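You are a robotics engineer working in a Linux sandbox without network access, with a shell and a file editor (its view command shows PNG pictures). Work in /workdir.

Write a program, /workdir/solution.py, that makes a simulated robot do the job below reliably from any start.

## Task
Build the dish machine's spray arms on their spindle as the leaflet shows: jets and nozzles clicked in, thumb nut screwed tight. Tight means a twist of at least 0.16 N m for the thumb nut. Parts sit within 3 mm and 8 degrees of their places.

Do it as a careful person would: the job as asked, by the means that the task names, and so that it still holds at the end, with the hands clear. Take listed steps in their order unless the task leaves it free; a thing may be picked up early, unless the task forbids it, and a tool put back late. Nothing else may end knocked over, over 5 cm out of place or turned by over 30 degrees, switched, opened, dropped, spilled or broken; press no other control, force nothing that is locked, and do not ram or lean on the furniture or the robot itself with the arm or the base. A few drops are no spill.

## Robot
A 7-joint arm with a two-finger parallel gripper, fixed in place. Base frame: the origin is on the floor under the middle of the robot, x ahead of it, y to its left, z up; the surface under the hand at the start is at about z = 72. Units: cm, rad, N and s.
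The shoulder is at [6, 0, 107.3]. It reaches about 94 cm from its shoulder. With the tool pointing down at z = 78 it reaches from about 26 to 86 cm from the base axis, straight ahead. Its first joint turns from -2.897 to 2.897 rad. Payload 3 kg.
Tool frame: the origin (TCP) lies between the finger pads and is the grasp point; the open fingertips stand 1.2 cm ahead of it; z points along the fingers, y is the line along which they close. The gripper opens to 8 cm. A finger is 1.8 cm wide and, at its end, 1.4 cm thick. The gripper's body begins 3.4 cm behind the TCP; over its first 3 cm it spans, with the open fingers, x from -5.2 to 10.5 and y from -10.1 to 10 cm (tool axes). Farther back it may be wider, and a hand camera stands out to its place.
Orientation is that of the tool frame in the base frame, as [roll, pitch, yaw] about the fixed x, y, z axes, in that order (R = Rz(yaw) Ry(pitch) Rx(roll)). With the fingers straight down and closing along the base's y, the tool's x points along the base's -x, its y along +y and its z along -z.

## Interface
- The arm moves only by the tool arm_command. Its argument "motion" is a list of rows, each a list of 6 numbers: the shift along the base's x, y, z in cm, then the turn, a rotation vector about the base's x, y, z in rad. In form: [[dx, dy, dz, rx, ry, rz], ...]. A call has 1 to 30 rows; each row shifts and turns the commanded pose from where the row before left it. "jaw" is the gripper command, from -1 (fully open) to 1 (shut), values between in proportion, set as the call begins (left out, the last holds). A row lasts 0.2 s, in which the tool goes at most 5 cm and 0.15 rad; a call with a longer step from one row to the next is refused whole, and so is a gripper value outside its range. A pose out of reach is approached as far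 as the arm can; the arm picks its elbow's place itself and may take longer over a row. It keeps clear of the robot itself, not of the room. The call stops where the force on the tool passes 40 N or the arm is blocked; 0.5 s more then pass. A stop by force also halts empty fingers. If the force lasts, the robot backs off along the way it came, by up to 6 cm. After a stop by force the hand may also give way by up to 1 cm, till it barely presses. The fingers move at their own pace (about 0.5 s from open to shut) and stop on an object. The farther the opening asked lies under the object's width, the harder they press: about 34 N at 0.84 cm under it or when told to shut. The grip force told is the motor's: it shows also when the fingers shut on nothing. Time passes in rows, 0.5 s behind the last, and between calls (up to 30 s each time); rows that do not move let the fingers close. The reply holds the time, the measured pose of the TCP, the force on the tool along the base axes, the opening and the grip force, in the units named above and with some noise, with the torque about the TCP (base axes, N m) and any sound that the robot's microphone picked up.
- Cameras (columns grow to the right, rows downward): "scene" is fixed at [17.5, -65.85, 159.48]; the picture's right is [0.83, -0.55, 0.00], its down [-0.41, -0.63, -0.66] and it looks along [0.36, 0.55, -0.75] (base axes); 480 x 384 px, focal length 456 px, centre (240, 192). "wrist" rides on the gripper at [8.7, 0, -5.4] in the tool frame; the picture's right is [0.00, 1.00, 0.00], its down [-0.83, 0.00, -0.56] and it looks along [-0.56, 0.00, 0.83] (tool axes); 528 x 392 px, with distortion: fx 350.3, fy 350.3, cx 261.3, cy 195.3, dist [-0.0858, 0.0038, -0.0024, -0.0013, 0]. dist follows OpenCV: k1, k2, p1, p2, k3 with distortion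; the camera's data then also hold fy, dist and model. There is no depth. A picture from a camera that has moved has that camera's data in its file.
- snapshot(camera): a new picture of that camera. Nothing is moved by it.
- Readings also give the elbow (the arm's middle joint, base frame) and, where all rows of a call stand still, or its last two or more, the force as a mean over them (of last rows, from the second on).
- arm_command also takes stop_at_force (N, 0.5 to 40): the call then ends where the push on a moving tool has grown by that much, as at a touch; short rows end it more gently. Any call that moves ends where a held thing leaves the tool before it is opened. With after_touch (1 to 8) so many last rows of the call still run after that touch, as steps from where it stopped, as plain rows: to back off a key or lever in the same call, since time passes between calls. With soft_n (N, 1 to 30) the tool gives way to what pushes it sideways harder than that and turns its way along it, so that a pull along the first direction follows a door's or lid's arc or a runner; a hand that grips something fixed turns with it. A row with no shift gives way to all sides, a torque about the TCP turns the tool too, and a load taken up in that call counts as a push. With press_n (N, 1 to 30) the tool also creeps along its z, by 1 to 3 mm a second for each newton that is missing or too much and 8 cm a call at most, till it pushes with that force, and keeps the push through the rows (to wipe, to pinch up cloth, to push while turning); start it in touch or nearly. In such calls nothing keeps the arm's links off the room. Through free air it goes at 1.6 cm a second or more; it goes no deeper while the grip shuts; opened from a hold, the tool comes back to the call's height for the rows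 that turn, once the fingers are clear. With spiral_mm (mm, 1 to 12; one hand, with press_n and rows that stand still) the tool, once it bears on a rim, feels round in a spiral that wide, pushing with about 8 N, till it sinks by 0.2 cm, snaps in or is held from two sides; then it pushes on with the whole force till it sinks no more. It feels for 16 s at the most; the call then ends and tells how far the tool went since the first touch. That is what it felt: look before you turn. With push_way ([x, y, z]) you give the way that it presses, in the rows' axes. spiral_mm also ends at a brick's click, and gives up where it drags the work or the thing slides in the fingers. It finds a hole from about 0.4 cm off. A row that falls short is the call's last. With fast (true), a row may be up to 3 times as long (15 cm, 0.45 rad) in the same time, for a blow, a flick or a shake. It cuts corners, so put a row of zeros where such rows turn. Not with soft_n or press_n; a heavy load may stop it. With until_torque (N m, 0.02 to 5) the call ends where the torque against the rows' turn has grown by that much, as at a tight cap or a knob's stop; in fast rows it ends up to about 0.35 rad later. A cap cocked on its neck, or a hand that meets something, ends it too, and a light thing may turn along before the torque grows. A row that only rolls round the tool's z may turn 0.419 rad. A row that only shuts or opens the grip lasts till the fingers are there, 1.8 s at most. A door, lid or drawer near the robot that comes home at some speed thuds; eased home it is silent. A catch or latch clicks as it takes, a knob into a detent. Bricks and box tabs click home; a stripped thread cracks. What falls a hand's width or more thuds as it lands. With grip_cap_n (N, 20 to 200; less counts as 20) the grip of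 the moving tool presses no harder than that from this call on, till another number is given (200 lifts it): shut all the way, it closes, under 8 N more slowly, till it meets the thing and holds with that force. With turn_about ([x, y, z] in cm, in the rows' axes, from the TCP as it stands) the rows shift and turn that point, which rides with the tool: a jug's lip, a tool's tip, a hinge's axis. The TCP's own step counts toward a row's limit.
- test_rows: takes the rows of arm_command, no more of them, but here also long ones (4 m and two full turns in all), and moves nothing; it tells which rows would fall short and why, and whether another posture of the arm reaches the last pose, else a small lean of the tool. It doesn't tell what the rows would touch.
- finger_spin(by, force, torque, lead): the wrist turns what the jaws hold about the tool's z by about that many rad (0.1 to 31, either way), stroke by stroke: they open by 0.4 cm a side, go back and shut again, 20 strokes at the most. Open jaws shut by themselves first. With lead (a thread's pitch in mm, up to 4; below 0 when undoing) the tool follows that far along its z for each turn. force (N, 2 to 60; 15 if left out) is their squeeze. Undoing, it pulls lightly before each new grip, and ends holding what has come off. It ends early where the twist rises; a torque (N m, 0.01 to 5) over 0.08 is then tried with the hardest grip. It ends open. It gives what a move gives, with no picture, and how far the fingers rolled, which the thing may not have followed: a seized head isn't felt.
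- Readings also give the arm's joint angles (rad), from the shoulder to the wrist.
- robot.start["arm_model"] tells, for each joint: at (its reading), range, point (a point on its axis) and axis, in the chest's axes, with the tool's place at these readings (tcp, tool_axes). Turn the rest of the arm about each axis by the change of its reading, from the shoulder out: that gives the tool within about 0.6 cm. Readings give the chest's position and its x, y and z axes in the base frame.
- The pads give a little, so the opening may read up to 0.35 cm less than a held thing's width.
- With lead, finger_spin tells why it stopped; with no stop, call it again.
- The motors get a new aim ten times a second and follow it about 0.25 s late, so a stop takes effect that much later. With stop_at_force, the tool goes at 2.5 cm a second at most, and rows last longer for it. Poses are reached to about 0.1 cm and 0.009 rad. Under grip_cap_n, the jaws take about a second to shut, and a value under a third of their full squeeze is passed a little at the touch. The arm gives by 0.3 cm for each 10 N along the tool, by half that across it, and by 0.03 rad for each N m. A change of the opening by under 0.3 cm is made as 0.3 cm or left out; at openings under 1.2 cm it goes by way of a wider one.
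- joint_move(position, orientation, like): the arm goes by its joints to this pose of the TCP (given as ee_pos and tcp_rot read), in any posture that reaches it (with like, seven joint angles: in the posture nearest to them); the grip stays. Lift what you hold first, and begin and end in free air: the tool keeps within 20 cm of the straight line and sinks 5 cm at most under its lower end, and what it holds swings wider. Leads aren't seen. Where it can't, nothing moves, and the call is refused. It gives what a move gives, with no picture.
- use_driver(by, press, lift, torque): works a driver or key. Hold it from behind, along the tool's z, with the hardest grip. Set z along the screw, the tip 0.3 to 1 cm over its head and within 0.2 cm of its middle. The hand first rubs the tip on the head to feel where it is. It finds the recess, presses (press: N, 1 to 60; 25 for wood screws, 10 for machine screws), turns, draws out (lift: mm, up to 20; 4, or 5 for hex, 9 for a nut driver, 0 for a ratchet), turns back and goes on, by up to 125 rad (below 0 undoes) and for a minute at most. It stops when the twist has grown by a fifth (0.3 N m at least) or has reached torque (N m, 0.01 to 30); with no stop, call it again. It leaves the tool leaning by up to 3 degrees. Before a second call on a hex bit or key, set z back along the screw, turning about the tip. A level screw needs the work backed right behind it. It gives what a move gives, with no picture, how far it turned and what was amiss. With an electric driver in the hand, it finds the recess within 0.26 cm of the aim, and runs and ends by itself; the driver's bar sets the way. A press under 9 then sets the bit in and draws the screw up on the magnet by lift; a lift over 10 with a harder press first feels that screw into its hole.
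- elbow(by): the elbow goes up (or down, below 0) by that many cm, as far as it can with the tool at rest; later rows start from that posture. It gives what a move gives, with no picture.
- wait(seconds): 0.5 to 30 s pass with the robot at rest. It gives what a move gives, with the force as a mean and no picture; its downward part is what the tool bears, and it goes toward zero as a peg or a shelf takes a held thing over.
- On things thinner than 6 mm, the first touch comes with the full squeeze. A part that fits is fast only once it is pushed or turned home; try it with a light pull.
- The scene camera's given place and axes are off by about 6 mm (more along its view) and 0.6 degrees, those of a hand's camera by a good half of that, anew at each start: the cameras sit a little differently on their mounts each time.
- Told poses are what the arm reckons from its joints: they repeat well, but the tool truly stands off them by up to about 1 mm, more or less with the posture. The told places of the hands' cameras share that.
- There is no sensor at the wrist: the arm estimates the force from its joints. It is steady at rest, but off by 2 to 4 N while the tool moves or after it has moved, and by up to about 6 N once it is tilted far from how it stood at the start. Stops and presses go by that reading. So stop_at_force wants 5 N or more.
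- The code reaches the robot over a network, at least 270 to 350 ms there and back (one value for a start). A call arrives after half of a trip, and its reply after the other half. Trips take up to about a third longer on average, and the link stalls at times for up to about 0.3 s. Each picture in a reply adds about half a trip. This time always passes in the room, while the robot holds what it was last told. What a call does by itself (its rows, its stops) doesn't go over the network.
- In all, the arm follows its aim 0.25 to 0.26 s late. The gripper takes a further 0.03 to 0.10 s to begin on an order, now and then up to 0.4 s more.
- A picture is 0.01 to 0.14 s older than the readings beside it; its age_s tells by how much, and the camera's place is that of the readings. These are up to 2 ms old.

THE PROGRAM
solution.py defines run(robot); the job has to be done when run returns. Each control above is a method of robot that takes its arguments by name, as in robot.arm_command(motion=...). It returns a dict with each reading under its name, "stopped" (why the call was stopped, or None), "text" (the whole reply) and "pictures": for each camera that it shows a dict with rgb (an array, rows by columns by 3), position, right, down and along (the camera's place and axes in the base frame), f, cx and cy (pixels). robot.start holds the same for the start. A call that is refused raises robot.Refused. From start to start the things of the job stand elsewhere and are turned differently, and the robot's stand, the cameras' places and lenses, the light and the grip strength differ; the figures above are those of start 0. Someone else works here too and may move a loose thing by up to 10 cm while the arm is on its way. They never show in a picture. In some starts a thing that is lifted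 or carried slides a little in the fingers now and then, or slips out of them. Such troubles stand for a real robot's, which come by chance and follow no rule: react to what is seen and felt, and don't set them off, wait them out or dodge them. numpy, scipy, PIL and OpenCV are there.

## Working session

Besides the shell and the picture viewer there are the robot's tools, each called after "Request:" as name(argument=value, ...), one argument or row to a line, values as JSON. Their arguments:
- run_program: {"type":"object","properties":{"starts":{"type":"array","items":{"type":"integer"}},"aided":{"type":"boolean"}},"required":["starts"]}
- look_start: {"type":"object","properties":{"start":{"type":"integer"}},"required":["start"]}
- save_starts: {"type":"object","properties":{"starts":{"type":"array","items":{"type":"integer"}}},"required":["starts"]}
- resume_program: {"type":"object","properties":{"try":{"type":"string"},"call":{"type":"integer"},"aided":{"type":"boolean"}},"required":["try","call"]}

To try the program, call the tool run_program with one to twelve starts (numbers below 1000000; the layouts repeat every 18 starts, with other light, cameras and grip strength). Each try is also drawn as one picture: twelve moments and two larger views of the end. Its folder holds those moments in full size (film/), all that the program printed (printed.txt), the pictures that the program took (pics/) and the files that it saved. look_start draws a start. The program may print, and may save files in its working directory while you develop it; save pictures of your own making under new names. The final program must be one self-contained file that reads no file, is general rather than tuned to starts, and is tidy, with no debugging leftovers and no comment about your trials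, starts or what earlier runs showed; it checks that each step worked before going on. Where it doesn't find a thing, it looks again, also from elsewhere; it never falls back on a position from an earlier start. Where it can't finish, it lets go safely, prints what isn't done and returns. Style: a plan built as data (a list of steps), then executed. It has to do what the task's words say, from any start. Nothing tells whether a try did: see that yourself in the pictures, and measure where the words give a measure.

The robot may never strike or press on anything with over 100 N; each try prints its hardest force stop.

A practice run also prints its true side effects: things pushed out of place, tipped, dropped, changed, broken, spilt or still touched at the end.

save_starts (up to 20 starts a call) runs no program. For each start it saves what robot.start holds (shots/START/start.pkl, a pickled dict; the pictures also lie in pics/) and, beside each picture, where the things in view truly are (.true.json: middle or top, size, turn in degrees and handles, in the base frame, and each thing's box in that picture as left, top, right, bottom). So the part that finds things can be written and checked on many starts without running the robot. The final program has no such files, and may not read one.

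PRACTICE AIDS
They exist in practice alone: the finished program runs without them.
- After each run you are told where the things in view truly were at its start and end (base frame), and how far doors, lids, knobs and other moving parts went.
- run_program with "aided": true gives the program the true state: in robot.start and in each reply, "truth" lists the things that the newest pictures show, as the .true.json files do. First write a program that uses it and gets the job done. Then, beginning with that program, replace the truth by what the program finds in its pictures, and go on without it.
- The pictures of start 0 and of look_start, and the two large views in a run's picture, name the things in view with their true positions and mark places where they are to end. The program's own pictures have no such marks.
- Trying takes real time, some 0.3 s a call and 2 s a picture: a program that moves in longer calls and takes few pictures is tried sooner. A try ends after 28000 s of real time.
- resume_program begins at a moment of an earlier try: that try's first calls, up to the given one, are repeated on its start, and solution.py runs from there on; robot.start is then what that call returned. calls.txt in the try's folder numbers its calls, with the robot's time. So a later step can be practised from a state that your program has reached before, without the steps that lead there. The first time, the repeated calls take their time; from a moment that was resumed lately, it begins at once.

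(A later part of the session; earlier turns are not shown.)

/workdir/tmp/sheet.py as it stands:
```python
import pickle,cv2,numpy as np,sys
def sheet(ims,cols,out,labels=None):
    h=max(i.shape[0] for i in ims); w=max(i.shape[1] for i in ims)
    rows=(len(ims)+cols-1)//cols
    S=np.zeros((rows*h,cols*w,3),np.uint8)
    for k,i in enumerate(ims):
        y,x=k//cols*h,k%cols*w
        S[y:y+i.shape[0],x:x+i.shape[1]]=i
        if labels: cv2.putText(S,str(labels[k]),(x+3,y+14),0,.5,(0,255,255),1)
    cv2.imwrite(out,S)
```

```bash
cd /workdir && cat src/c_world.py
```

```text
# ------------------------------------------------------------------- world

HALF_TURN = pose(axes=spin(Z * math.pi))
TIPPING = 4 * DEG


@dataclass(eq=False)
class Thing:
    kind: str
    at: np.ndarray
    score: float = 0.0
    fitted: bool = False
    host: "Thing" = None
    rest: float = TABLE
    studied: bool = False

    @property
    def shape(self):
        return KINDS[self.kind][0]

    @property
    def colour(self):
        return KINDS[self.kind][1]

    @property
    def middle(self):
        return apply(self.at, self.shape.middle)

    @property
    def small(self):
        return self.shape.reach < 3

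    @property
    def heading(self):
        return bearing(self.at[:3, 0])


class Canvas:
    """Pictures laid together as a map seen from above, at a height that may vary over the map."""

    CELL = 0.25

    def __init__(self, views, height):
        self.views = views
        spread = np.array([(x, y, 1) for x in (-0.8, 0.8) for y in (-0.6, 0.6)])
        rays = [(view.camera[:3, 3], spread @ view.camera[:3, :3].T) for view in views]
        feet = np.concatenate([eye + ray * (eye[2] - TABLE) / np.maximum(-ray[:, 2:], 0.6) for eye, ray in rays])
        self.origin = np.floor(feet.min(0)[:2])
        xy = np.stack(np.meshgrid(*[np.arange(a, b, self.CELL) for a, b in zip(self.origin, feet.max(0))]), -1)
        self.points = np.dstack([xy, height(xy) if callable(height) else np.full(xy.shape[:2], height)])
        self.pixels = [view.project(self.points).astype("f4") for view in views]
        self.nearness = [(30 / norm(self.points - view.camera[:3, 3], axis=-1)) ** 4 for view in views]

    def layer(self, name, hide=()):
        """The map of a colour, with the things in hide left out, and where it was seen at all."""
        total, weight = 0, 0
        for view, pixels, nearness in zip(self.views, self.pixels, self.nearness):
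            counts = lookup(view.layer("clear") * view.without(hide).free, pixels) * nearness
            total, weight = total + counts * lookup(view.layer(name), pixels), weight + counts
        return (total / (weight + 1e-3)).astype("f4"), weight > 0.01

    def peaks(self, image, least, apart):
        """Places where the image is highest, best first."""
        size = 2 * int(apart / self.CELL) + 1
        image = image + np.linspace(0, 1e-3, image.size, dtype="f4").reshape(image.shape)
        tops = (image >= cv2.dilate(image, np.ones((size, size)))) & (image > least)
        return self.points[tops][np.argsort(-image[tops])]

    def stencil_match(self, image, shape, reach, headings):
        """The pose at which the image is most set within a flat shape and most clear around it."""
        ticks = np.arange(-reach, reach + 0.01, self.CELL)
        grid = np.stack(np.meshgrid(ticks, ticks, [0.3]), -1)[:, :, 0]
        best = (-1, None)
        for heading in headings:
            local = grid @ spin(Z * heading)
            inner = shape.holds(local).astype("f4")
            around = cv2.dilate(inner, np.ones((13, 13))) - cv2.dilate(inner, np.ones((3, 3)))
            if shape is LEAFLET_FOOT:
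                around *= (local[..., 0] < 1.5) * np.where(abs(local[..., 1]) > shape.high[1], 5, 1)
            score = cv2.filter2D(image, -1, inner / inner.sum() - around / around.sum())
            spot = np.unravel_index(score.argmax(), score.shape)
            if score[spot] > best[0]:
                best = (score[spot], pose((*self.points[spot][:2], TABLE), spin(Z * heading)))
        return best


def nearest_views(views, point, count=4):
    """The pictures that show a small thing at this point whole, nearest first."""
    spread = point + 1.3 * np.array([X, -X, Y, -Y])
    showing = [view for view in views if view.shows(spread).all()]
    return sorted(showing, key=lambda view: norm(view.camera[:3, 3] - point))[:count]


def guesses(shape):
    """The ways in which a small part may have come to rest."""
    tilts = (0, 40, 90) if shape.two_faced else (0, 45, 90, 135, 180)
    return [tipped(k * math.pi / 4, tilt * DEG) for tilt in tilts for k in range(8 if tilt % 180 else 1)]


def underside(shape, T):
    return apply(T, shape.skin)[:, 2].min()


def at_rest(shape, T, floor=TABLE):
    """The pose of rest on a flat top that is nearest to T."""
    tilt = 90 * DEG if shape in (JET, NOZZLE) else round(tilt_of(T) / (90 * DEG)) * 90 * DEG
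    hinge = level(bearing(T[:3, 2]) + math.pi / 2)
    T = nudged(T, np.r_[0, 0, 0, hinge * (tilt - tilt_of(T))], apply(T, shape.middle))
    return shifted(T, Z * (floor - underside(shape, T)))


class World:
    """The things that have been found, and the part of the table that is known to be bare."""

    FAINT, SURE, CLEAR = 0.3, 0.45, 0.66

    def __init__(self):
        self.things = []
        self.bare = np.zeros((0, 2))
        self.last_seen, self.refuted = None, []

    def all(self, kind):
        return [thing for thing in self.things if thing.kind == kind]

    def one(self, kind):
        return self.all(kind)[0]

    def loose(self, kind):
        return [thing for thing in self.all(kind) if not thing.fitted]

    def fitted(self):
        return [thing for thing in self.things if thing.fitted]

    def movable(self):
        return [thing for thing in self.things if thing.shape.band and not thing.fitted]

    def lose(self, thing, near):
        self.things.remove(thing)
        self.refuted.append(thing.middle)
        self.last_seen = np.r_[near[:2], TABLE]

    def arms(self):
        return [thing for thing in self.fitted() if thing.shape.sockets]

    def riders(self, arm):
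        return [thing for thing in self.things if thing.host is arm]

    def stance(self, arm, heading, side=0):
        """The pose of a fitted arm: level, or with one end tipped down as far as the play of its hub allows."""
        tip = nudged(np.eye(4), np.r_[0, 0, 0, Y * TIPPING * side], arm.shape.pivot * (side, 1, 1))
        return pose((*self.one("spindle").at[:2, 3], arm.rest), spin(Z * heading)) @ tip

    def place(self, thing, at):
        """Notes a thing's new pose, and that of the parts fitted to it."""
        change = at @ inv(thing.at)
        for rider in self.riders(thing) + [thing]:
            rider.at = change @ rider.at

    @contextlib.contextmanager
    def supposing(self, moves):
        """For a while, takes things to be at other poses."""
        before = [(thing, thing.at) for thing in self.things]
        try:
            for thing, at in moves:
                self.place(thing, at)
            yield
        finally:
            for thing, at in before:
                thing.at = at

    def missing(self):
        return [kind for kind, (_, _, count) in KINDS.items() if len(self.all(kind)) < count]

    def over(self, height):
        """The fitted things that begin above a height."""
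        return [thing for thing in self.fitted() if thing.at[2, 3] > height + 0.1]

    def ground(self, xy, under):
        """The height of what a part at these places rests on: the table, a rack or an arm that is low enough."""
        height = np.full(xy.shape[:-1], TABLE)
        for thing in self.all("rack") + self.arms():
            top = thing.rest + (thing.shape.seat or thing.shape.high[2])
            local = (xy - thing.at[:2, 3]) @ thing.at[:2, :2]
            height[(abs(local) < thing.shape.high[:2]).all(-1) & (height < top) & (top < under)] = top
        return height

    def read(self, views, small=True):
        """Adds what is still missing and shows in these pictures, on the table or else on a fitted arm."""
        for kind in self.missing():
            if KINDS[kind][0].reach > 3:
                self._find_large(views, kind)
        for storey in [TABLE] + [arm.rest for arm in self.arms()]:
            kinds = [kind for kind in self.missing() if KINDS[kind][0].reach < 3]
            if small and kinds:
                canvas = Canvas(views, lambda xy: self.ground(xy, storey + 3) + 1.0)
                for kind in kinds:
                    self._find_small(canvas, kind, storey)

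    def _find_large(self, views, kind):
        shape, colour, count = KINDS[kind]
        flat, top, headings = shape, shape.seat or shape.high[2], np.arange(0, 180, 4) * DEG
        if kind == "spindle":
            top, headings = 0.5, [0]
        elif kind == "leaflet":
            if not self.all("spindle"):
                return
            flat, top = LEAFLET_FOOT, 0.5
            headings = bearing(self.one("spindle").middle) + np.arange(-60, 61, 3) * DEG
        canvas = Canvas(views, TABLE + top)
        while len(self.all(kind)) < count:
            image, _ = canvas.layer(colour, [thing for thing in self.things if not thing.small])
            score, at = canvas.stencil_match(image, flat, math.ceil(flat.high[:2].max()) + 4, headings)
            at = fit(views, shape, at, [1, 1, 0.05, 0.002, 0.002, 0.1], ROUGH[:2] + FINE, colour)
            thing = Thing(kind, at, edge_score(views, shape, at))
            if score < 0.45 or thing.score < 0.4:
                return
            self.things.append(thing)

    def _find_small(self, canvas, kind, storey):
        shape, colour, count = KINDS[kind]
        tall = self.all("leaflet") + self.over(storey)
        arms = self.all("wash arm") + self.all("rinse arm")
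        image, _ = canvas.layer(colour, self.things if kind == "nut" else tall + arms * (kind == "spacer"))
        blur = 0.45 * shape.high[0] / canvas.CELL
        seeds = list(canvas.peaks(cv2.GaussianBlur(image, (0, 0), blur), 0.2, shape.high[0])[:24])
        if kind == "nut":
            holes, _ = canvas.layer("hole", tall + arms + [thing for thing in self.things if thing.small])
            seeds += list(canvas.peaks(cv2.GaussianBlur(holes, (0, 0), 1.2), 0.12, 1.5)[:24])
        found = [self.identify(canvas.views, kind, seed) for seed in seeds
                 if seed[2] > storey and self.on_table(seed, 1.0)]
        for thing in sorted(filter(None, found), key=lambda thing: -thing.score):
            apart = all(norm(other.middle - thing.middle) > 1.3 for other in self.things)
            lenient = kind == "nut" and all(norm(point - thing.middle) > 3 for point in self.refuted)
            if apart and thing.score > (self.FAINT if lenient else self.SURE) and len(self.all(kind)) < count:
                self.things.append(thing)

    def map_table(self, views):
        """Adds the largest bare patch that these pictures show to what is known of the table."""
        if not views:
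            return
        canvas = Canvas(views, TABLE)
        image, _ = canvas.layer("table")
        bare = cv2.erode((image > 0.5).astype("u1"), np.ones((5, 5)))
        count, labels, stats, _ = cv2.connectedComponentsWithStats(bare)
        if count > 1:
            main = labels == 1 + stats[1:, cv2.CC_STAT_AREA].argmax()
            self.bare = np.vstack([self.bare, canvas.points[::4, ::4, :2][main[::4, ::4]]])
            self.rim = cv2.convexHull(self.bare.astype("f4"))

    def on_table(self, point, margin):
        return cv2.pointPolygonTest(self.rim, (float(point[0]), float(point[1])), True) > margin

    def ends(self):
        """Planes (normal, offset) that fence off all beyond the ends of the table as far as it has been seen."""
        _, (width, depth), degrees = cv2.minAreaRect(self.rim)
        normals = np.array([level((degrees + 90 * (depth > width) + end + doubt) * DEG)
                            for end in (0, 180) for doubt in (-6, -3, 0, 3, 6)])
        return np.c_[normals, 1 - (self.rim[:, 0] @ normals[:, :2].T).max(0)]

    def in_sight(self, thing, views):
        """Whether any of the pictures has a free view of a loose thing's place."""
        return not thing.small or bool(nearest_views(self.unhidden(thing, views), thing.middle))

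    def unhidden(self, thing, views):
        """The pictures with the fitted things blanked out that may hide a loose thing."""
        return [view.without(self.over(underside(thing.shape, thing.at) - 0.7)) for view in views]

    def recognise(self, thing, views):
        """Sets a loose thing's pose by new pictures; False if they don't show it where it was."""
        views = self.unhidden(thing, views)
        if thing.small:
            found = self.identify(views, thing.kind, thing.middle, thing.at)
        else:
            at = fit(views, thing.shape, thing.at, [1, 1, 0.1, 0.01, 0.01, 0.1], ROUGH[1:] + FINE, thing.colour)
            found = Thing(thing.kind, at, edge_score(views, thing.shape, at))
        shift = np.inf if found is None else norm(found.middle - thing.middle)
        # The nut mirrors what is round it, so a faint likeness will do where it has been seen well before.
        known = thing.kind == "nut" and thing.score > self.SURE and shift < 1
        if shift > 2.5 or found.score < (self.FAINT if known else self.SURE):
            return False
        thing.at, thing.score = found.at, max(found.score, thing.score)
        return True

    def follow_arms(self, views, held=()):
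        """Finds how the fitted arms, which spin freely and can tip a little, stand now."""
        for arm in sorted(self.arms(), key=lambda thing: -thing.rest):
            showing = [view.without(held) for view in views if view.overlooks(arm.shape, arm.at)]
            arm.score = 0.0
            if showing:
                self._follow_arm(arm, showing)

    def _follow_arm(self, arm, views):
        clear = [view.without(self.over(arm.at[2, 3])) for view in views]

        def refined(headings):
            fits = [fit(clear, arm.shape, self.stance(arm, heading, side), [0.1, 0.1, 0.08, 0.006, 0.006, 0.1],
                        [(0.5, False)] + FINE) for heading in headings for side in (0, 1, -1)]
            return [(edge_score(clear, arm.shape, at) - 0.5 * tilt_of(at), at) for at in fits]

        def filled(at):
            return sum(paint_score(views, rider.shape, at @ inv(arm.at) @ rider.at, rider.colour)
                       for rider in self.riders(arm))
        arm.score, at = max(refined([arm.heading]), key=FIRST)
        if arm.score < 0.5:
            headings = [heading for heading in arm.heading + np.arange(-90, 90, 2) * DEG
                        if any(view.overlooks(arm.shape, self.stance(arm, heading)) for view in views)]
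            headings.sort(key=lambda heading: -edge_score(views, arm.shape, self.stance(arm, heading)))
            arm.score, at = max([(arm.score + 0.08, at)] + refined(headings[:4]), key=FIRST)
        if norm(turn_between(arm.at, at)) > 20 * DEG and filled(at @ HALF_TURN) > filled(at) + 0.4:
            at = at @ HALF_TURN
        if arm.score > 0.35:
            self.place(arm, at)

    def follow_stem(self, part, reach, views, clicked):
        """Finds how a part stands in a socket: how deep, and leaning which way. False if it isn't surely there."""
        arm, end = part.host, part.shape.low * Z
        views = [view.without([rider for rider in self.riders(arm) if rider is not part]) for view in views]
        leans = [0 * X] + [level(k * math.pi / 3) * 9 * DEG for k in range(6)]
        stances = [(0.35, lean) for lean in leans] + [(depth, 0 * X) for depth in (0.0, 0.15, 0.6, -end[2])]
        found = []
        for depth, lean in stances:
            start = arm.at @ pose((reach, 0, arm.shape.seat - depth), spin(lean)) @ pose(-end)
            at = fit(views, part.shape, start, [0.03, 0.03, 0.1, 0.06, 0.06, 1e-3], ROUGH[2:] + FINE, part.colour,
                     pivot=end)
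            found.append((agreement(views, part.shape, at, part.colour) + 0.12 * (clicked and depth == -end[2]), at))
        part.score, at = max(found, key=FIRST)
        if part.score > self.SURE:
            part.at = at
        if len(views) < 2 or part.score < self.SURE:
            return part.score > self.CLEAR
        loose = self.identify(views, part.kind, part.middle)
        return loose is None or loose.score < part.score + 0.15

    def identify(self, views, kind, seed, known=None):
        """The best pose of a small part near the seed, out of all the ways it may lie."""
        shape, colour, _ = KINDS[kind]
        views = nearest_views(views, seed)
        if not views:
            return None
        paint = None if kind == "nut" else colour
        rough = [(reach, bool(paint)) for reach, _ in ROUGH]
        floor = self.ground(seed[None, :2], seed[2])[0]
        starts = [] if known is None else [known]
        for axes in guesses(shape):
            T = pose(seed - axes @ shape.middle, axes)
            starts.append(shifted(T, Z * (floor - underside(shape, T))))
        lift = 0.8 if len(views) > 1 else 0.1

        def best(poses, turn, passes, count):
            poses = [fit(views, shape, T, [1, 1, lift, turn, turn, 0.4], passes, paint) for T in poses]
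            scored = [Thing(kind, T, agreement(views, shape, T, colour)) for T in poses
                      if underside(shape, T) > TABLE - 0.6]
            return sorted(scored, key=lambda thing: -thing.score)[:count]
        likely = best(starts, 0.05, rough + FINE[:1], 4)
        return next(iter(best([thing.at for thing in likely], 0.2, FINE, 1)), None)
```

```bash
cd /workdir && cat src/d_arm.py
```

```text
# --------------------------------------------------------------------- arm

class Hitch(Exception):
    """Something did not go as planned; the step can be tried again."""


# The forearm as balls, given by how far they lie back from the wrist and to its side.
FOREARM = np.array([(back, side * min(8, 12 - 0.5 * back)) for back in range(0, 24, 3) for side in (0, 0.5, 1)]
                   + [(back, 0) for back in range(24, 40, 3)])


class Chain:
    """The arm's joints, for many postures at once."""

    def __init__(self, start):
        model, chest = start["arm_model"], np.array(start["chest position"])
        self.rest, (self.low, self.high) = np.array(model["at"]), np.array(model["range"]).T
        self.pivots, self.axes = np.array(model["point"]) + chest, unit(model["axis"])
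        left, _, right = np.linalg.svd(np.array(model["tool_axes"]).T)
        self.tool = pose(model["tcp"] + chest, left @ right)
        self.cross = np.array([np.cross(np.eye(3), axis) for axis in self.axes])

    def forward(self, joints):
        """The tool's poses, and the pivots and axes of the joints."""
        T = np.tile(np.eye(4), (len(joints), 1, 1))
        pivots, axes = [], []
        turns = (joints - self.rest).T[..., None, None]
        for turn, pivot, axis, cross in zip(turns, self.pivots, self.axes, self.cross):
            pivots.append(T[:, :3, :3] @ pivot + T[:, :3, 3])
            axes.append(T[:, :3, :3] @ axis)
            T[:, :3, :3] = T[:, :3, :3] @ (np.eye(3) + np.sin(turn) * cross + (1 - np.cos(turn)) * cross @ cross)
            T[:, :3, 3] = pivots[-1] - T[:, :3, :3] @ pivot
        return T @ self.tool, np.stack(pivots, 1), np.stack(axes, 1)

    def forearms(self, joints):
        """For each posture, points along the forearm and along the beam that stands out at its side."""
        _, pivots, axes = self.forward(joints)
        back = axes[:, 4] * np.sign(((pivots[:, 3] - pivots[:, 5]) * axes[:, 4]).sum(1, keepdims=True))
        return pivots[:, None, 5] + FOREARM @ np.stack([back, axes[:, 5]], 1)

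    def approach(self, goals, joints, rounds, margin=0.0, upright=0.0):
        """Moves the joints towards the goals by the least turns; gives them and what is left to go."""
        low, high = self.low + margin, self.high - margin
        for count in range(rounds + 1):
            tools, pivots, axes = self.forward(joints)
            error = np.c_[(goals[:, :3, 3] - tools[:, :3, 3]) / 40,
                          Rotation.from_matrix(goals[:, :3, :3] @ tools[:, :3, :3].transpose(0, 2, 1)).as_rotvec()]
            if count == rounds:
                return joints, norm(error, axis=1)
            slopes = np.concatenate([np.cross(axes, tools[:, None, :3, 3] - pivots) / 40, axes], 2)
            wish = -joints * np.eye(7)[2] * upright * (count < rounds - 8)
            error -= np.einsum("nij,ni->nj", slopes, wish)
            free = np.ones(joints.shape)
            for _ in range(2):
                some = slopes * free[..., None]
                pull = np.linalg.solve(some.transpose(0, 2, 1) @ some + 1e-3 * np.eye(6), error[..., None])
                step = (some @ pull)[..., 0] + wish
                free[((joints <= low) & (step < 0)) | ((joints >= high) & (step > 0))] = 0
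            joints = np.clip(joints + step * np.minimum(1, 0.35 / (abs(step).max(1, keepdims=True) + 1e-9)), low, high)

    def postures(self, goals, present):
        """The best posture for each pose, and its strain: 0 is easy, infinite is out of reach."""
        goals = np.asarray(goals)
        wrists = goals[:, :3, 3] - 21 * goals[:, :3, 2]
        base = np.arctan2(wrists[:, 1], wrists[:, 0])
        heading = np.arctan2(-goals[:, 0, 1], goals[:, 1, 1])
        seeds = [np.tile(present, (len(goals), 1))]
        for swing, lap in ((0, 0), (0, 1), (1.9, 0), (-1.9, 0)):
            roll = wrap(base - heading - 0.75 * swing + 0.8) - 0.8
            roll = roll - lap * np.sign(roll + 0.8) * 2 * math.pi
            seeds.append(np.column_stack(np.broadcast_arrays(base, 0.5, 0, 1.8, swing, 1.0, roll)))
        seeds = np.clip(np.concatenate(seeds), self.low, self.high)
        joints, error = self.approach(np.tile(goals, (5, 1, 1)), seeds, 32, margin=0.12, upright=0.3)
        room = np.minimum(joints - self.low, self.high - joints)
        strain = (ramp(room, 0.5, 0.1).sum(1) + 2 * ramp(joints[:, 3], 1.1, 0.6) + 2 * ramp(abs(joints[:, 2]), 0.2, 1.4)
                  + ramp(joints[:, 5], 0.5, 0.1))
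        strain = np.where((error < 0.004) & (joints[:, 3] > 0.6) & (abs(joints[:, 2]) < 1.3), strain, np.inf)
        effort = strain + 0.15 * norm(joints - present, axis=1)
        best = effort.reshape(5, -1).argmin(0) * len(goals) + np.arange(len(goals))
        return joints[best], strain[best]


# The gripper's body, the camera and the last links, as boxes in the tool frame or the camera's.
BODY = np.array([((-2.1, -10.2, -6.4), (2.1, 10.2, -3.4)), ((-3.2, -10.2, -10.6), (3.2, 10.2, -6.4)),
                 ((-5.2, -1.8, -8.2), (-2, 1.8, -4.2)), ((2, -1.5, -10), (8.5, 1.5, -6.8)),
                 ((-4.6, -9, -16), (4.6, 4.6, -10.6)), ((-5.2, -5.2, -29), (5.2, 5.2, -16))])
CAMERA_BODY = np.array([((-1.5, -1.4, -2.7), (1.5, 1.4, 0.1))])
BODY_CORNERS = np.vstack([*corners_of(BODY), apply(MOUNT, corners_of(CAMERA_BODY)[0])])


def box_distance(points, boxes):
    if not len(points):
        return 99.0
    outside = np.maximum(boxes[:, None, 0] - points, points - boxes[:, None, 1])
    worst = outside.max(-1)
    return worst.min() if worst.min() < 0 else norm(np.maximum(outside, 0), axis=-1).min()


class Obstacles:
    """Everything that the hand must keep clear of: things as points, the table and the walls as planes."""

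    PEGS = np.array([(x, y, 2.55) for x in (-4, 4) for y in (-2.8, 2.8)])
    RIB = np.array([(x, y, -0.02) for x in (-0.4, 0.4) for y in np.arange(-2.4, 2.5, 0.4)])

    def __init__(self, things, ends, without=()):
        clouds = [np.zeros((1, 3))] + [apply(thing.at, thing.shape.skin) for thing in things if thing not in without]
        for rack in (thing for thing in things if thing.kind == "rack"):
            clouds.append(apply(rack.at, self.PEGS))
            clouds += [apply(pose(thing.middle - 0.2 * Z, rack.at[:3, :3]), self.RIB) for thing in things
                       if thing.kind == "washer" and norm(thing.middle - rack.middle) < 9 and not thing.fitted]
        clouds += [apply(thing.at, BOLTS.skin) for thing in things if thing.kind == "spindle"]
        self.points = np.concatenate(clouds)
        self.tree = cKDTree(self.points)
        self.board = self.points[self.points[:, 2] > TABLE + 3][::4]
        back = [inv(thing.at @ pose(17 * X))[0] for thing in things if thing.kind == "leaflet"]
        self.ends, self.planes = ends, np.vstack([ends, *back, (0, 0, -1, TABLE)])

    def _room(self, points):
        return -(points @ self.planes[:, :3].T + self.planes[:, 3]).max()

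    def away_from_ends(self, tool, room):
        """A pose, shifted along the table if it has less than this room from one of its ends."""
        lack = self.ends @ tool[:, 3] + room
        return shifted(tool, -max(lack.max(), 0) * self.ends[lack.argmax(), :3])

    def fingers(self, tool, gap, with_table=True):
        boxes = finger_boxes(gap) + np.outer((0, 1), 0.05 * Z)
        near = self.points[self.tree.query_ball_point(tool[:3, 3], gap / 2 + 6.5)]
        room = box_distance(apply(inv(tool), near), boxes)
        return min(room, self._room(apply(tool, np.vstack(corners_of(boxes))))) if with_table else room

    def body(self, tool):
        corners = apply(tool, BODY_CORNERS)
        near = self.points[((self.points > corners.min(0) - 2) & (self.points < corners.max(0) + 2)).all(1)]
        local = apply(inv(tool), near)
        return min(box_distance(local, BODY), box_distance(apply(inv(MOUNT), local), CAMERA_BODY), self._room(corners))

    def forearm(self, spine):
        return min(norm(self.board - spine[:, None], axis=2).min(initial=99), self._room(spine)) - 5.6

    def load(self, shape, T):
        points = apply(T, shape.skin[::2])
        return min(self.tree.query(points, distance_upper_bound=5)[0].min() - 0.3, self._room(points))

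    def hand(self, tool, gap, held=None):
        """The least room round the hand and what it holds, given as (shape, pose in the tool)."""
        room = min(self.fingers(tool, gap), self.body(tool))
        return min(room, self.load(held[0], tool @ held[1])) if held else room


YIELD, STIFFNESS = 0.15, 28.0
# How far the hand may swing out while the arm changes its posture.
SWING = 35.0


def steps_between(a, b, stride=4.0, swing=0.13):
    shift, turn = b[:3, 3] - a[:3, 3], turn_between(a, b)
    count = max(1, math.ceil(max(norm(shift) / stride, norm(turn) / swing)))
    return [nudged(a, np.r_[shift, turn] * k / count) for k in range(1, count + 1)]


def raised(tool, height, slant):
    """The tool lifted to a height, on a way that slants by that much towards where the arm reaches easily."""
    out = norm(tool[:2, 3])
    aside = slant * (np.clip(out, 48, 70) - out) / 15
    return shifted(tool, (height - tool[2, 3]) * (Z + aside * tool[:3, 3] * (1, 1, 0) / out))


class Hand:
    """Moves the tool. Rows add up on the commanded pose, so that pose is kept here as aim."""

    def __init__(self, robot):
        self.robot, self.reply = robot, robot.start
        self.chain, self.eye = Chain(robot.start), Eye()
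        self.aim, self.opening = self.measured, OPEN
        self.snapped, self.idle = False, 0.0

    @property
    def measured(self):
        return pose(self.reply["ee_pos"], Rotation.from_euler("xyz", self.reply["tcp_rot"]).as_matrix())

    @property
    def joints(self):
        return np.array(self.reply["joint angles"])

    @property
    def gap(self):
        return self.reply["finger_gap"]

    @property
    def push(self):
        """How hard the tool bears down, reckoned from the reading that was last taken as idle."""
        return self.reply["contact_force"][2] - self.idle

    def call(self, control, **arguments):
        try:
            self.reply = getattr(self.robot, control)(**arguments)
        except self.robot.Refused as refusal:
            raise Hitch(f"{control} was refused: {refusal}")
        self.snapped |= any(line.startswith("heard") and "snap" in line for line in self.reply["text"].splitlines())
        return self.reply

    def rows(self, poses):
        return [np.r_[b[:3, 3] - a[:3, 3], turn_between(a, b)].tolist() for a, b in zip([self.aim] + poses, poses)]

    def follow(self, poses, **options):
        """Runs through the poses, one to a row; False if it was stopped on the way."""
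        for first in range(0, len(poses), 30):
            batch = poses[first:first + 30]
            reply = self.call("arm_command", motion=self.rows(batch), **options)
            if reply["stopped"] or "out of reach" in reply["text"]:
                self.aim = self.measured
                return False
            self.aim = batch[-1]
        return True

    def glide(self, poses):
        """A move through free air, which ends at rest."""
        if not self.follow(poses + poses[-1:] * 2):
            raise Hitch(f"the arm did not get through: {self.reply['stopped'] or 'out of reach'}")
        off = np.r_[self.aim[:3, 3] - self.measured[:3, 3], turn_between(self.measured, self.aim)]
        if norm(off[:3]) > 0.25 or norm(off[3:]) > 0.016:
            goal, self.aim = self.aim, self.measured
            self.follow(steps_between(self.aim, goal) + [goal] * 2)

    def line(self, goal, stride=4.0):
        self.glide(steps_between(self.aim, goal, stride))

    def creep(self, goal):
        """A short move that also makes up for how far the tool stands off its aim."""
        self.aim = self.measured
        self.line(goal, 0.5)

    def rise(self, by, stride=2.0):
        self.line(shifted(self.aim, Z * by), stride)

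    def feel(self, goal, force, stride=0.3):
        """Goes straight for the goal; False if the push grew by that force before it."""
        return self.follow(steps_between(self.aim, goal, stride) + [goal], stop_at_force=force)

    def tare(self):
        self.idle = self.reply["contact_force"][2]

    def bear_down(self, force):
        """Goes down or up step by step till it pushes with this force; after a snap it goes no deeper.

        Under the load the arm yields outwards, so the aim slants inwards.
        """
        slant = -YIELD * unit(self.aim[:3, 3] * (1, 1, 0)) - Z
        for _ in range(10):
            missing = force - self.push
            if abs(missing) < 2 or (missing > 0 and self.snapped):
                break
            if not self.follow([shifted(self.aim, slant * np.clip(missing / STIFFNESS, -0.5, 0.35))] * 2):
                break

    def open(self, width):
        width = float(np.clip(width, 0, OPEN))
        if width != self.opening:
            self.opening = width
            self.call("arm_command", motion=[[0.0] * 6], jaw=1 - 2 * width / OPEN)

    def turn_nut(self, by, torque, lead):
        """Turns what stands between the fingers stroke by stroke; gives why that ended early, if it did."""
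        stopped = self.call("finger_spin", by=by, force=15, torque=torque, lead=lead)["stopped"] or ""
        self.aim, self.opening = self.measured, self.gap
        return stopped

    def look(self):
        picture = self.robot.snapshot(camera="wrist")["pictures"]["wrist"]
        return View(picture, OPEN if self.opening == OPEN else self.gap, self.eye)

    def route(self, goal, posture, obstacles, held):
        """A way to the goal that goes up, across and down, no higher than it has to; None if there is none."""
        start = self.aim
        low = max(start[2, 3], goal[2, 3])
        arches = ((0, 0), (3, 0), (6, 0), (9, 0), (13, 0), (18, 0), (13, 15), (25, 15))
        for slant, (height, detour) in itertools.product((0, 1), arches):
            if height and low + height > TABLE + 40:
                continue
            up, over = [raised(end, low + height, slant) for end in (start, goal)]
            across = self._crossing(up, over, posture, detour)
            way = (steps_between(start, up) + [up] if up[2, 3] > start[2, 3] + 0.01 else []) + across
            way += [over] + steps_between(over, goal) if over[2, 3] > goal[2, 3] + 0.01 else []
            if obstacles is None or self._passes(way, obstacles, held):
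                return way
        return None

    def _crossing(self, a, b, posture, detour):
        """Straight from a to b, turning as the joints would on their own shortest way."""
        shares = np.linspace(0, 1, 40)[:, None]
        first = self.chain.approach(a[None], self.joints[None], 10)[0]
        last = self.chain.approach(b[None], posture[None], 10)[0]
        poses = self.chain.forward(first + shares * (last - first))[0]
        slip_a, slip_b = turn_between(poses[0], a), turn_between(poses[-1], b)
        inward = -unit((a + b)[:3, 3] * (1, 1, 0)) * detour
        way, previous = [], a
        for T, (share,) in zip(poses, shares):
            T = pose(a[:3, 3] + share * (b - a)[:3, 3] + inward * math.sin(math.pi * share),
                     spin((1 - share) * slip_a + share * slip_b) @ T[:3, :3])
            if share == 1 or norm((T - previous)[:3, 3]) > 2.8 or norm(turn_between(previous, T)) > 0.09:
                way += steps_between(previous, T, 4.8, 0.145)
                previous = T
        return way

    def _passes(self, way, obstacles, held):
        """Whether the joints can follow a way, with room that may be scant only near its ends."""
        joints, previous, gap = self.joints[None], self.aim, max(self.gap, 1.0)
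        ends = [(end, min(obstacles.hand(end, gap, held), 0.6) - 0.15) for end in (self.aim, way[-1])]
        for T in way:
            for between in steps_between(previous, T, 2.5, 0.1):
                wanted = min(room + 0.15 * norm((between - end)[:2, 3]) + norm(turn_between(end, between))
                             for end, room in ends)
                if obstacles.hand(between, gap, held) < min(wanted, 1.2):
                    return False
            joints, error = self.chain.approach(T[None], joints, 5, margin=0.02)
            stretched = joints[0, 3] < min(0.55, self.joints[3] - 0.02)
            if error[0] > 0.02 or stretched or obstacles.forearm(self.chain.forearms(joints)[0]) < 0.5:
                return False
            previous = T
        return True

    def reaches(self, goal):
        return self.chain.postures([goal], self.joints)[1][0] < np.inf

    def travel(self, goal, obstacles, held=None):
        """Goes to a pose by a clear way, and lifts the elbow there if it has sunk."""
        (posture,), (strain,) = self.chain.postures([goal], self.joints)
        if strain == np.inf or (obstacles and obstacles.hand(goal, max(self.gap, 1.0), held) < -0.2):
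            raise Hitch("the hand has no room or no reach where it is to go")
        way = self.route(goal, posture, obstacles, held)
        if way is None:
            self.unwind(goal, posture, obstacles)
            way = self.route(goal, posture, obstacles, held)
        if way is None:
            raise Hitch("there is no clear way for the hand")
        self.glide(way)
        sunk = self.chain.forward(posture[None])[1][0, 3, 2] - self.reply["elbow"][2]
        if sunk > 2:
            self.call("elbow", by=float(sunk))
            self.creep(goal)

    def unwind(self, goal, posture, obstacles):
        """Goes high over the table and there, by the joints, into a posture like the one wanted at the goal."""
        self.follow(steps_between(self.aim, shifted(self.aim, Z * max(0, TABLE + 36 - self.aim[2, 3]))))
        if self.measured[2, 3] < TABLE + 24:
            raise Hitch("the hand does not get high enough to change the arm's posture")
        self.follow(steps_between(self.aim, obstacles.away_from_ends(self.aim, SWING)))
        outward = unit(obstacles.away_from_ends(goal, SWING)[:3, 3] * (1, 1, 0))
        stations = np.array([pose(reach * outward + Z * (TABLE + 36), goal[:3, :3]) for reach in (56, 62, 50, 68, 44)])
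        joints, error = self.chain.approach(stations, np.tile(posture, (len(stations), 1)), 30, 0.1, 0.3)
        best = (error > 0.004).argmin()
        self.call("joint_move", position=stations[best, :3, 3].tolist(), like=joints[best].tolist(),
                  orientation=Rotation.from_matrix(goal[:3, :3]).as_euler("xyz").tolist())
        self.aim = self.measured
```

```bash
cd /workdir && ls; ls -d tries/056* 2>/dev/null | head -20; cat tmp/fp.py; cat tmp/cl.py; cat tmp/ps.py
```

```text
final_045.py
final_048.py
final_055.py
final_056.py
pics
runs
shots
solution.py
src
src_v2
src_v3
src_v4
src_v5
src_v6
src_v7
src_v8
src_v9
start0
tmp
"""pictures of final-build runs: P=Pics('048_start415'); P.v(n, gap); P.world"""
exec(open('/workdir/tmp/dv.py').read())
import json
from PIL import Image
class Pics:
    def __init__(s,run,survey=True):
        s.d=rdir(run); s.ns=sorted(int(f.split('/')[-1].split('_')[0]) for f in glob.glob(s.d+'/pics/*_wrist.png')); s.eye=Eye()
        views=[s.v(n) for n in s.ns[1:7]]
        calibrate(s.eye,views)
        for v in views: v.layers.clear()
        w=s.world=World(); w.map_table(views); w.read(views,small=False); true_up(s.eye,views,[t for t in w.things if t.kind!='leaflet'])
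        if survey: w.read(views)
    def v(s,n,gap=8.):
        f=f'{s.d}/pics/{n:03d}_wrist'; j=json.load(open(f+'.json')); j['rgb']=np.array(Image.open(f+'.png').convert('RGB')); j['dist']=np.array(j['dist'])
        v=View(j,gap,s.eye); v.rgb=j['rgb']; v.n=n; return v
import glob,json,sys
d=glob.glob('/workdir/runs/'+sys.argv[1]+'*')[0]; a,b=int(sys.argv[2]),int(sys.argv[3])
sn=[int(l.split()[0]) for l in open(d+'/calls.txt') if 'snapshot' in l]
fs=sorted(glob.glob(d+'/pics/*_wrist.json'),key=lambda f:int(f.split('/')[-1].split('_')[0]))
for c,f in zip(sn,fs[1:]):
    if a<=c<=b: j=json.load(open(f)); print(c,f.split('/')[-1].split('_')[0],[round(x) for x in j['position']],end=' | ')
print()
import sys,glob,cv2,numpy as np
d=glob.glob('/workdir/runs/'+sys.argv[1]+'*')[0]; a,b=int(sys.argv[2]),int(sys.argv[3]); cols=int(sys.argv[4]) if len(sys.argv)>4 else 6
ims=[]
for f in sorted(glob.glob(d+'/pics/*_wrist.png')):
    n=int(f.split('/')[-1].split('_')[0])
    if a<=n<=b:
        im=cv2.resize(cv2.imread(f),(1800//cols,int(1800/cols*392/528)),interpolation=cv2.INTER_AREA); cv2.putText(im,str(n),(4,16),0,.6,(0,0,255),2); ims.append(im)
ims+=[0*ims[0]]*(-len(ims)%cols)
cv2.imwrite('/workdir/tmp/o.png',np.vstack([np.hstack(ims[k:k+cols]) for k in range(0,len(ims),cols)]))
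```

```bash
cd /workdir && d=$(ls -d runs/056_start441*); ls $d; cat $d/printed.txt; grep -n "" $d/calls.txt | wc -l; tail -150 $d/calls.txt | cut -c1-170
```

```text
calls.txt
film
film.png
pics
printed.txt
solution.py
Hitch: the fingers met something on their way to the nozzle
Hitch: the fingers met something on their way to the nozzle
Hitch: the arm did not get through: stopped in row 12: the held thing left the tool; the commanded pose is now the measured one
Hitch: the fingers met something on their way to the nozzle
Hitch: the fingers met something on their way to the nozzle
Hitch: the fingers met something on their way to the nozzle
Hitch: the fingers met something on their way to the nozzle
Hitch: the fingers met something on their way to the nozzle
Hitch: the fingers met something on their way to the nozzle
Hitch: the fingers met something on their way to the nozzle
Hitch: the fingers met something on their way to the nozzle
Not done: second nozzle in the rinse arm; third nozzle in the rinse arm; fourth nozzle in the rinse arm; washer on the spindle; arms crossed; thumb nut screwed tight; arms still crossed
445
296 644.3 s arm_command
297 646.0 s arm_command
298 646.3 s snapshot
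299 654.6 s arm_command
300 658.7 s arm_command
301 659.9 s arm_command
302 660.2 s snapshot
303 663.6 s arm_command
304 663.9 s snapshot
305 666.8 s arm_command
306 669.9 s arm_command
307 671.1 s arm_command
308 673.3 s arm_command
309 673.6 s snapshot
310 677.0 s arm_command
311 677.3 s snapshot
312 679.0 s arm_command
313 680.7 s arm_command
314 687.1 s arm_command
315 688.4 s arm_command
316 690.0 s arm_command
317 691.2 s arm_command
318 691.5 s snapshot
319 693.6 s arm_command
320 698.1 s arm_command
321 698.5 s snapshot
322 701.4 s arm_command
323 701.7 s snapshot
324 704.1 s arm_command
325 707.1 s arm_command
326 708.8 s arm_command
327 711.0 s arm_command
328 711.4 s snapshot
329 718.1 s arm_command
330 718.4 s snapshot
331 720.4 s arm_command
332 722.0 s arm_command
333 727.2 s arm_command
334 728.4 s arm_command
335 730.0 s arm_command
336 731.3 s arm_command
337 731.6 s snapshot
338 733.5 s arm_command
339 737.4 s arm_command
340 737.7 s snapshot
341 740.6 s arm_command
342 740.9 s snapshot
343 743.5 s arm_command
344 746.7 s arm_command
345 747.9 s arm_command
346 750.1 s arm_command
347 750.4 s snapshot
348 754.4 s arm_command
349 756.0 s arm_command
350 762.5 s arm_command
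351 763.7 s arm_command
352 764.0 s snapshot
353 766.7 s arm_command
354 767.0 s snapshot
355 769.4 s arm_command
356 772.4 s arm_command
357 773.7 s arm_command
358 775.9 s arm_command
359 776.2 s snapshot
360 783.5 s arm_command
361 783.8 s snapshot
362 786.5 s arm_command
363 786.8 s snapshot
364 789.3 s arm_command
365 790.7 s arm_command
366 792.1 s arm_command
367 795.9 s arm_command
368 797.1 s arm_command
369 799.5 s arm_command
370 800.5 s arm_command
371 801.5 s arm_command
372 803.8 s arm_command
373 804.1 s snapshot
374 807.0 s arm_command
375 808.2 s arm_command
376 809.5 s arm_command
377 810.7 s arm_command
378 811.9 s arm_command
379 813.5 s arm_command
380 814.7 s arm_command
381 817.1 s arm_command
382 818.5 s arm_command
383 820.1 s arm_command
384 820.5 s snapshot
385 829.4 s arm_command
386 833.4 s arm_command
387 834.4 s arm_command
388 834.7 s snapshot
389 838.5 s arm_command
390 838.9 s snapshot
391 842.2 s arm_command
392 844.9 s arm_command
393 846.5 s arm_command
394 850.1 s arm_command
395 850.4 s snapshot
396 854.2 s arm_command
397 854.5 s snapshot
398 857.7 s arm_command
399 859.9 s arm_command
400 861.5 s arm_command
401 864.7 s arm_command
402 865.0 s snapshot
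403 868.6 s arm_command
404 868.9 s snapshot
405 872.1 s arm_command
406 874.6 s arm_command
407 876.2 s arm_command
408 879.4 s arm_command
409 879.7 s snapshot
410 883.3 s arm_command
411 883.6 s snapshot
412 886.9 s arm_command
413 889.2 s arm_command
414 890.8 s arm_command
415 893.9 s arm_command
416 894.2 s snapshot
417 897.8 s arm_command
418 898.1 s snapshot
419 901.4 s arm_command
420 903.8 s arm_command
421 905.4 s arm_command
422 913.5 s arm_command
423 917.1 s arm_command
424 918.6 s arm_command
425 918.9 s snapshot
426 922.7 s arm_command
427 923.0 s snapshot
428 926.4 s arm_command
429 929.0 s arm_command
430 930.7 s arm_command
431 938.8 s arm_command
432 942.5 s arm_command
433 942.8 s snapshot
434 946.5 s arm_command
435 946.8 s snapshot
436 950.4 s arm_command
437 952.5 s arm_command
438 954.1 s arm_command
439 957.4 s arm_command
440 957.7 s snapshot
441 961.4 s arm_command
442 961.7 s snapshot
443 965.3 s arm_command
444 967.8 s arm_command
445 969.5 s arm_command
```

```bash
cd /workdir && export OMP_NUM_THREADS=1 OPENBLAS_NUM_THREADS=1; python tmp/cl.py 056_start441 280 445; ls runs/056_start441*/pics | tail -5; cat tmp/dv.py | head -60
```

```text
285 324 [58, 46, 89] | 298 338 [59, 41, 93] | 302 342 [34, 51, 91] | 304 344 [34, 51, 85] | 309 349 [34, 50, 86] | 311 352 [47, 42, 94] | 318 359 [47, 42, 95] | 321 362 [50, 12, 90] | 323 364 [50, 12, 84] | 328 369 [50, 12, 85] | 330 372 [51, 42, 95] | 337 379 [51, 42, 96] | 340 382 [41, 19, 87] | 342 384 [41, 19, 81] | 347 389 [41, 19, 82] | 352 395 [69, 26, 87] | 354 397 [69, 26, 81] | 359 402 [69, 26, 82] | 361 404 [42, 57, 98] | 363 406 [42, 57, 95] | 373 417 [47, 56, 93] | 384 428 [41, 58, 96] | 388 432 [67, 30, 90] | 390 435 [67, 30, 83] | 395 440 [67, 30, 90] | 397 442 [67, 30, 83] | 402 447 [66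, 30, 89] | 404 449 [67, 30, 82] | 409 454 [67, 30, 89] | 411 457 [67, 30, 82] | 416 462 [67, 30, 89] | 418 464 [67, 30, 83] | 425 471 [83, 33, 89] | 427 473 [84, 33, 81] | 433 480 [67, 30, 89] | 435 482 [67, 30, 82] | 440 487 [67, 30, 89] | 442 489 [67, 30, 83] | 
482_wrist.png
487_wrist.json
487_wrist.png
489_wrist.json
489_wrist.png
import sys,glob,pickle,time,os
sys.path.insert(0,'/workdir/tmp')
from sheet import sheet
for _f in sorted(glob.glob('/workdir/src/[a-z]_*.py')): exec(compile(open(_f).read(),_f,'exec'))
np.set_printoptions(suppress=True,linewidth=200,precision=3)
RUNS=sorted(glob.glob('/workdir/runs/00[89]_*'))
def load(f,eye):
    d=pickle.load(open(f,'rb')); v=View(d['pic'],8. if d['gap']>7.8 else d['gap'],eye); v.d=d; v.rgb=d['pic']['rgb']; return v
def overlay(v,items,centre=None,half=60,s=4,gamma=1,dots=True):
    if centre is None: centre=v.project(apply(items[0][1],items[0][0].middle))
    hw=np.array([half,half] if np.isscalar(half) else half)
    M=np.array([[s,0,s*(hw[0]-centre[0])],[0,s,s*(hw[1]-centre[1])]],float)
    im=cv2.warpAffine(np.ascontiguousarray(v.rgb[:,:,::-1]),M,(int(2*hw[0]*s),int(2*hw[1]*s)),flags=cv2.INTER_CUBIC)
    im=(255*(im/255.)**gamma).astype('u1')
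    for sh,T in items:
        _,px,n,o=v.contour(sh,inv(v.camera)@T)
        for p,oo in zip(px@M[:,:2].T+M[:,2],o):
            if dots: cv2.circle(im,(int(p[0]*4),int(p[1]*4)),4,(0,255,255) if oo else (255,0,255),-1,cv2.LINE_AA,2)
    return im
NAME={'arm bearing':'bearing','arm spacer':'spacer','thrust washer':'washer','rinse nozzle':'nozzle','thumb nut':'nut','nozzle rack':'rack','jet rack':'rack','spray arm leaflet':'leaflet'}
def truth_poses(t):
    k=NAME.get(t['name'],t['name']); sh=KINDS[k][0]; c=np.array(t['centre'],float); yaw=t['yaw']*DEG; tilt=t['tilt']*DEG
    if k=='rack': return k,[pose((c[0],c[1],72),spin(Z*yaw))]
    if k=='leaflet': return k,[pose(c,spin(Z*yaw))]
    Rs=[spin(Z*yaw)] if t['tilt']==0 else [tipped(yaw+j*np.pi/2,tilt) for j in range(4)]
    return k,[pose(c-R@sh.middle,R) for R in Rs]
def world(i):
    eye=Eye(); eye.mount,eye.white,eye.table,th,bare=pickle.load(open(f'/workdir/tmp/w{i}.pkl','rb'))
    w=World(); w.things=[Thing(*t) for t in th]; w.bare=bare; w.rim=cv2.convexHull(bare.astype('f4'))
    return w,[load(f'{RUNS[i]}/s{j}.pkl',eye) for j in range(6)],pickle.load(open(RUNS[i]+'/truth.pk','rb'))
def _revive(o,memo):
    if id(o) in memo: return memo[id(o)]
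    if isinstance(o,dict) and '__cls' in o:
        x=memo[id(o)]=object.__new__(globals()[o['__cls']]); x.__dict__.update({k:_revive(v,memo) for k,v in o.items() if k!='__cls'}); return x
    if isinstance(o,dict): return {k:_revive(v,memo) for k,v in o.items()}
    if isinstance(o,list): return [_revive(v,memo) for v in o]
    if isinstance(o,tuple): return tuple(_revive(v,memo) for v in o)
    return o
def rdir(n): return glob.glob(f'/workdir/runs/{n}*')[0]
def ck(run,n):
    """latest checkpoint at or before call n -> (state, eye)"""
    f=[f for f in sorted(glob.glob(rdir(run)+'/ck*.pkl')) if int(f[-7:-4])<=n][-1]
    i,st,eye,aim,op=_revive(pickle.load(open(f,'rb')),{}); return st,eye
def vw(run,n,eye=None): return load(f'{rdir(run)}/v{n:03d}.pkl',eye or ck(run,n)[1])
```

```bash
cd /workdir && export OMP_NUM_THREADS=1 OPENBLAS_NUM_THREADS=1; python tmp/ps.py 056_start441 390 490 5
```

```text
(no output)
```

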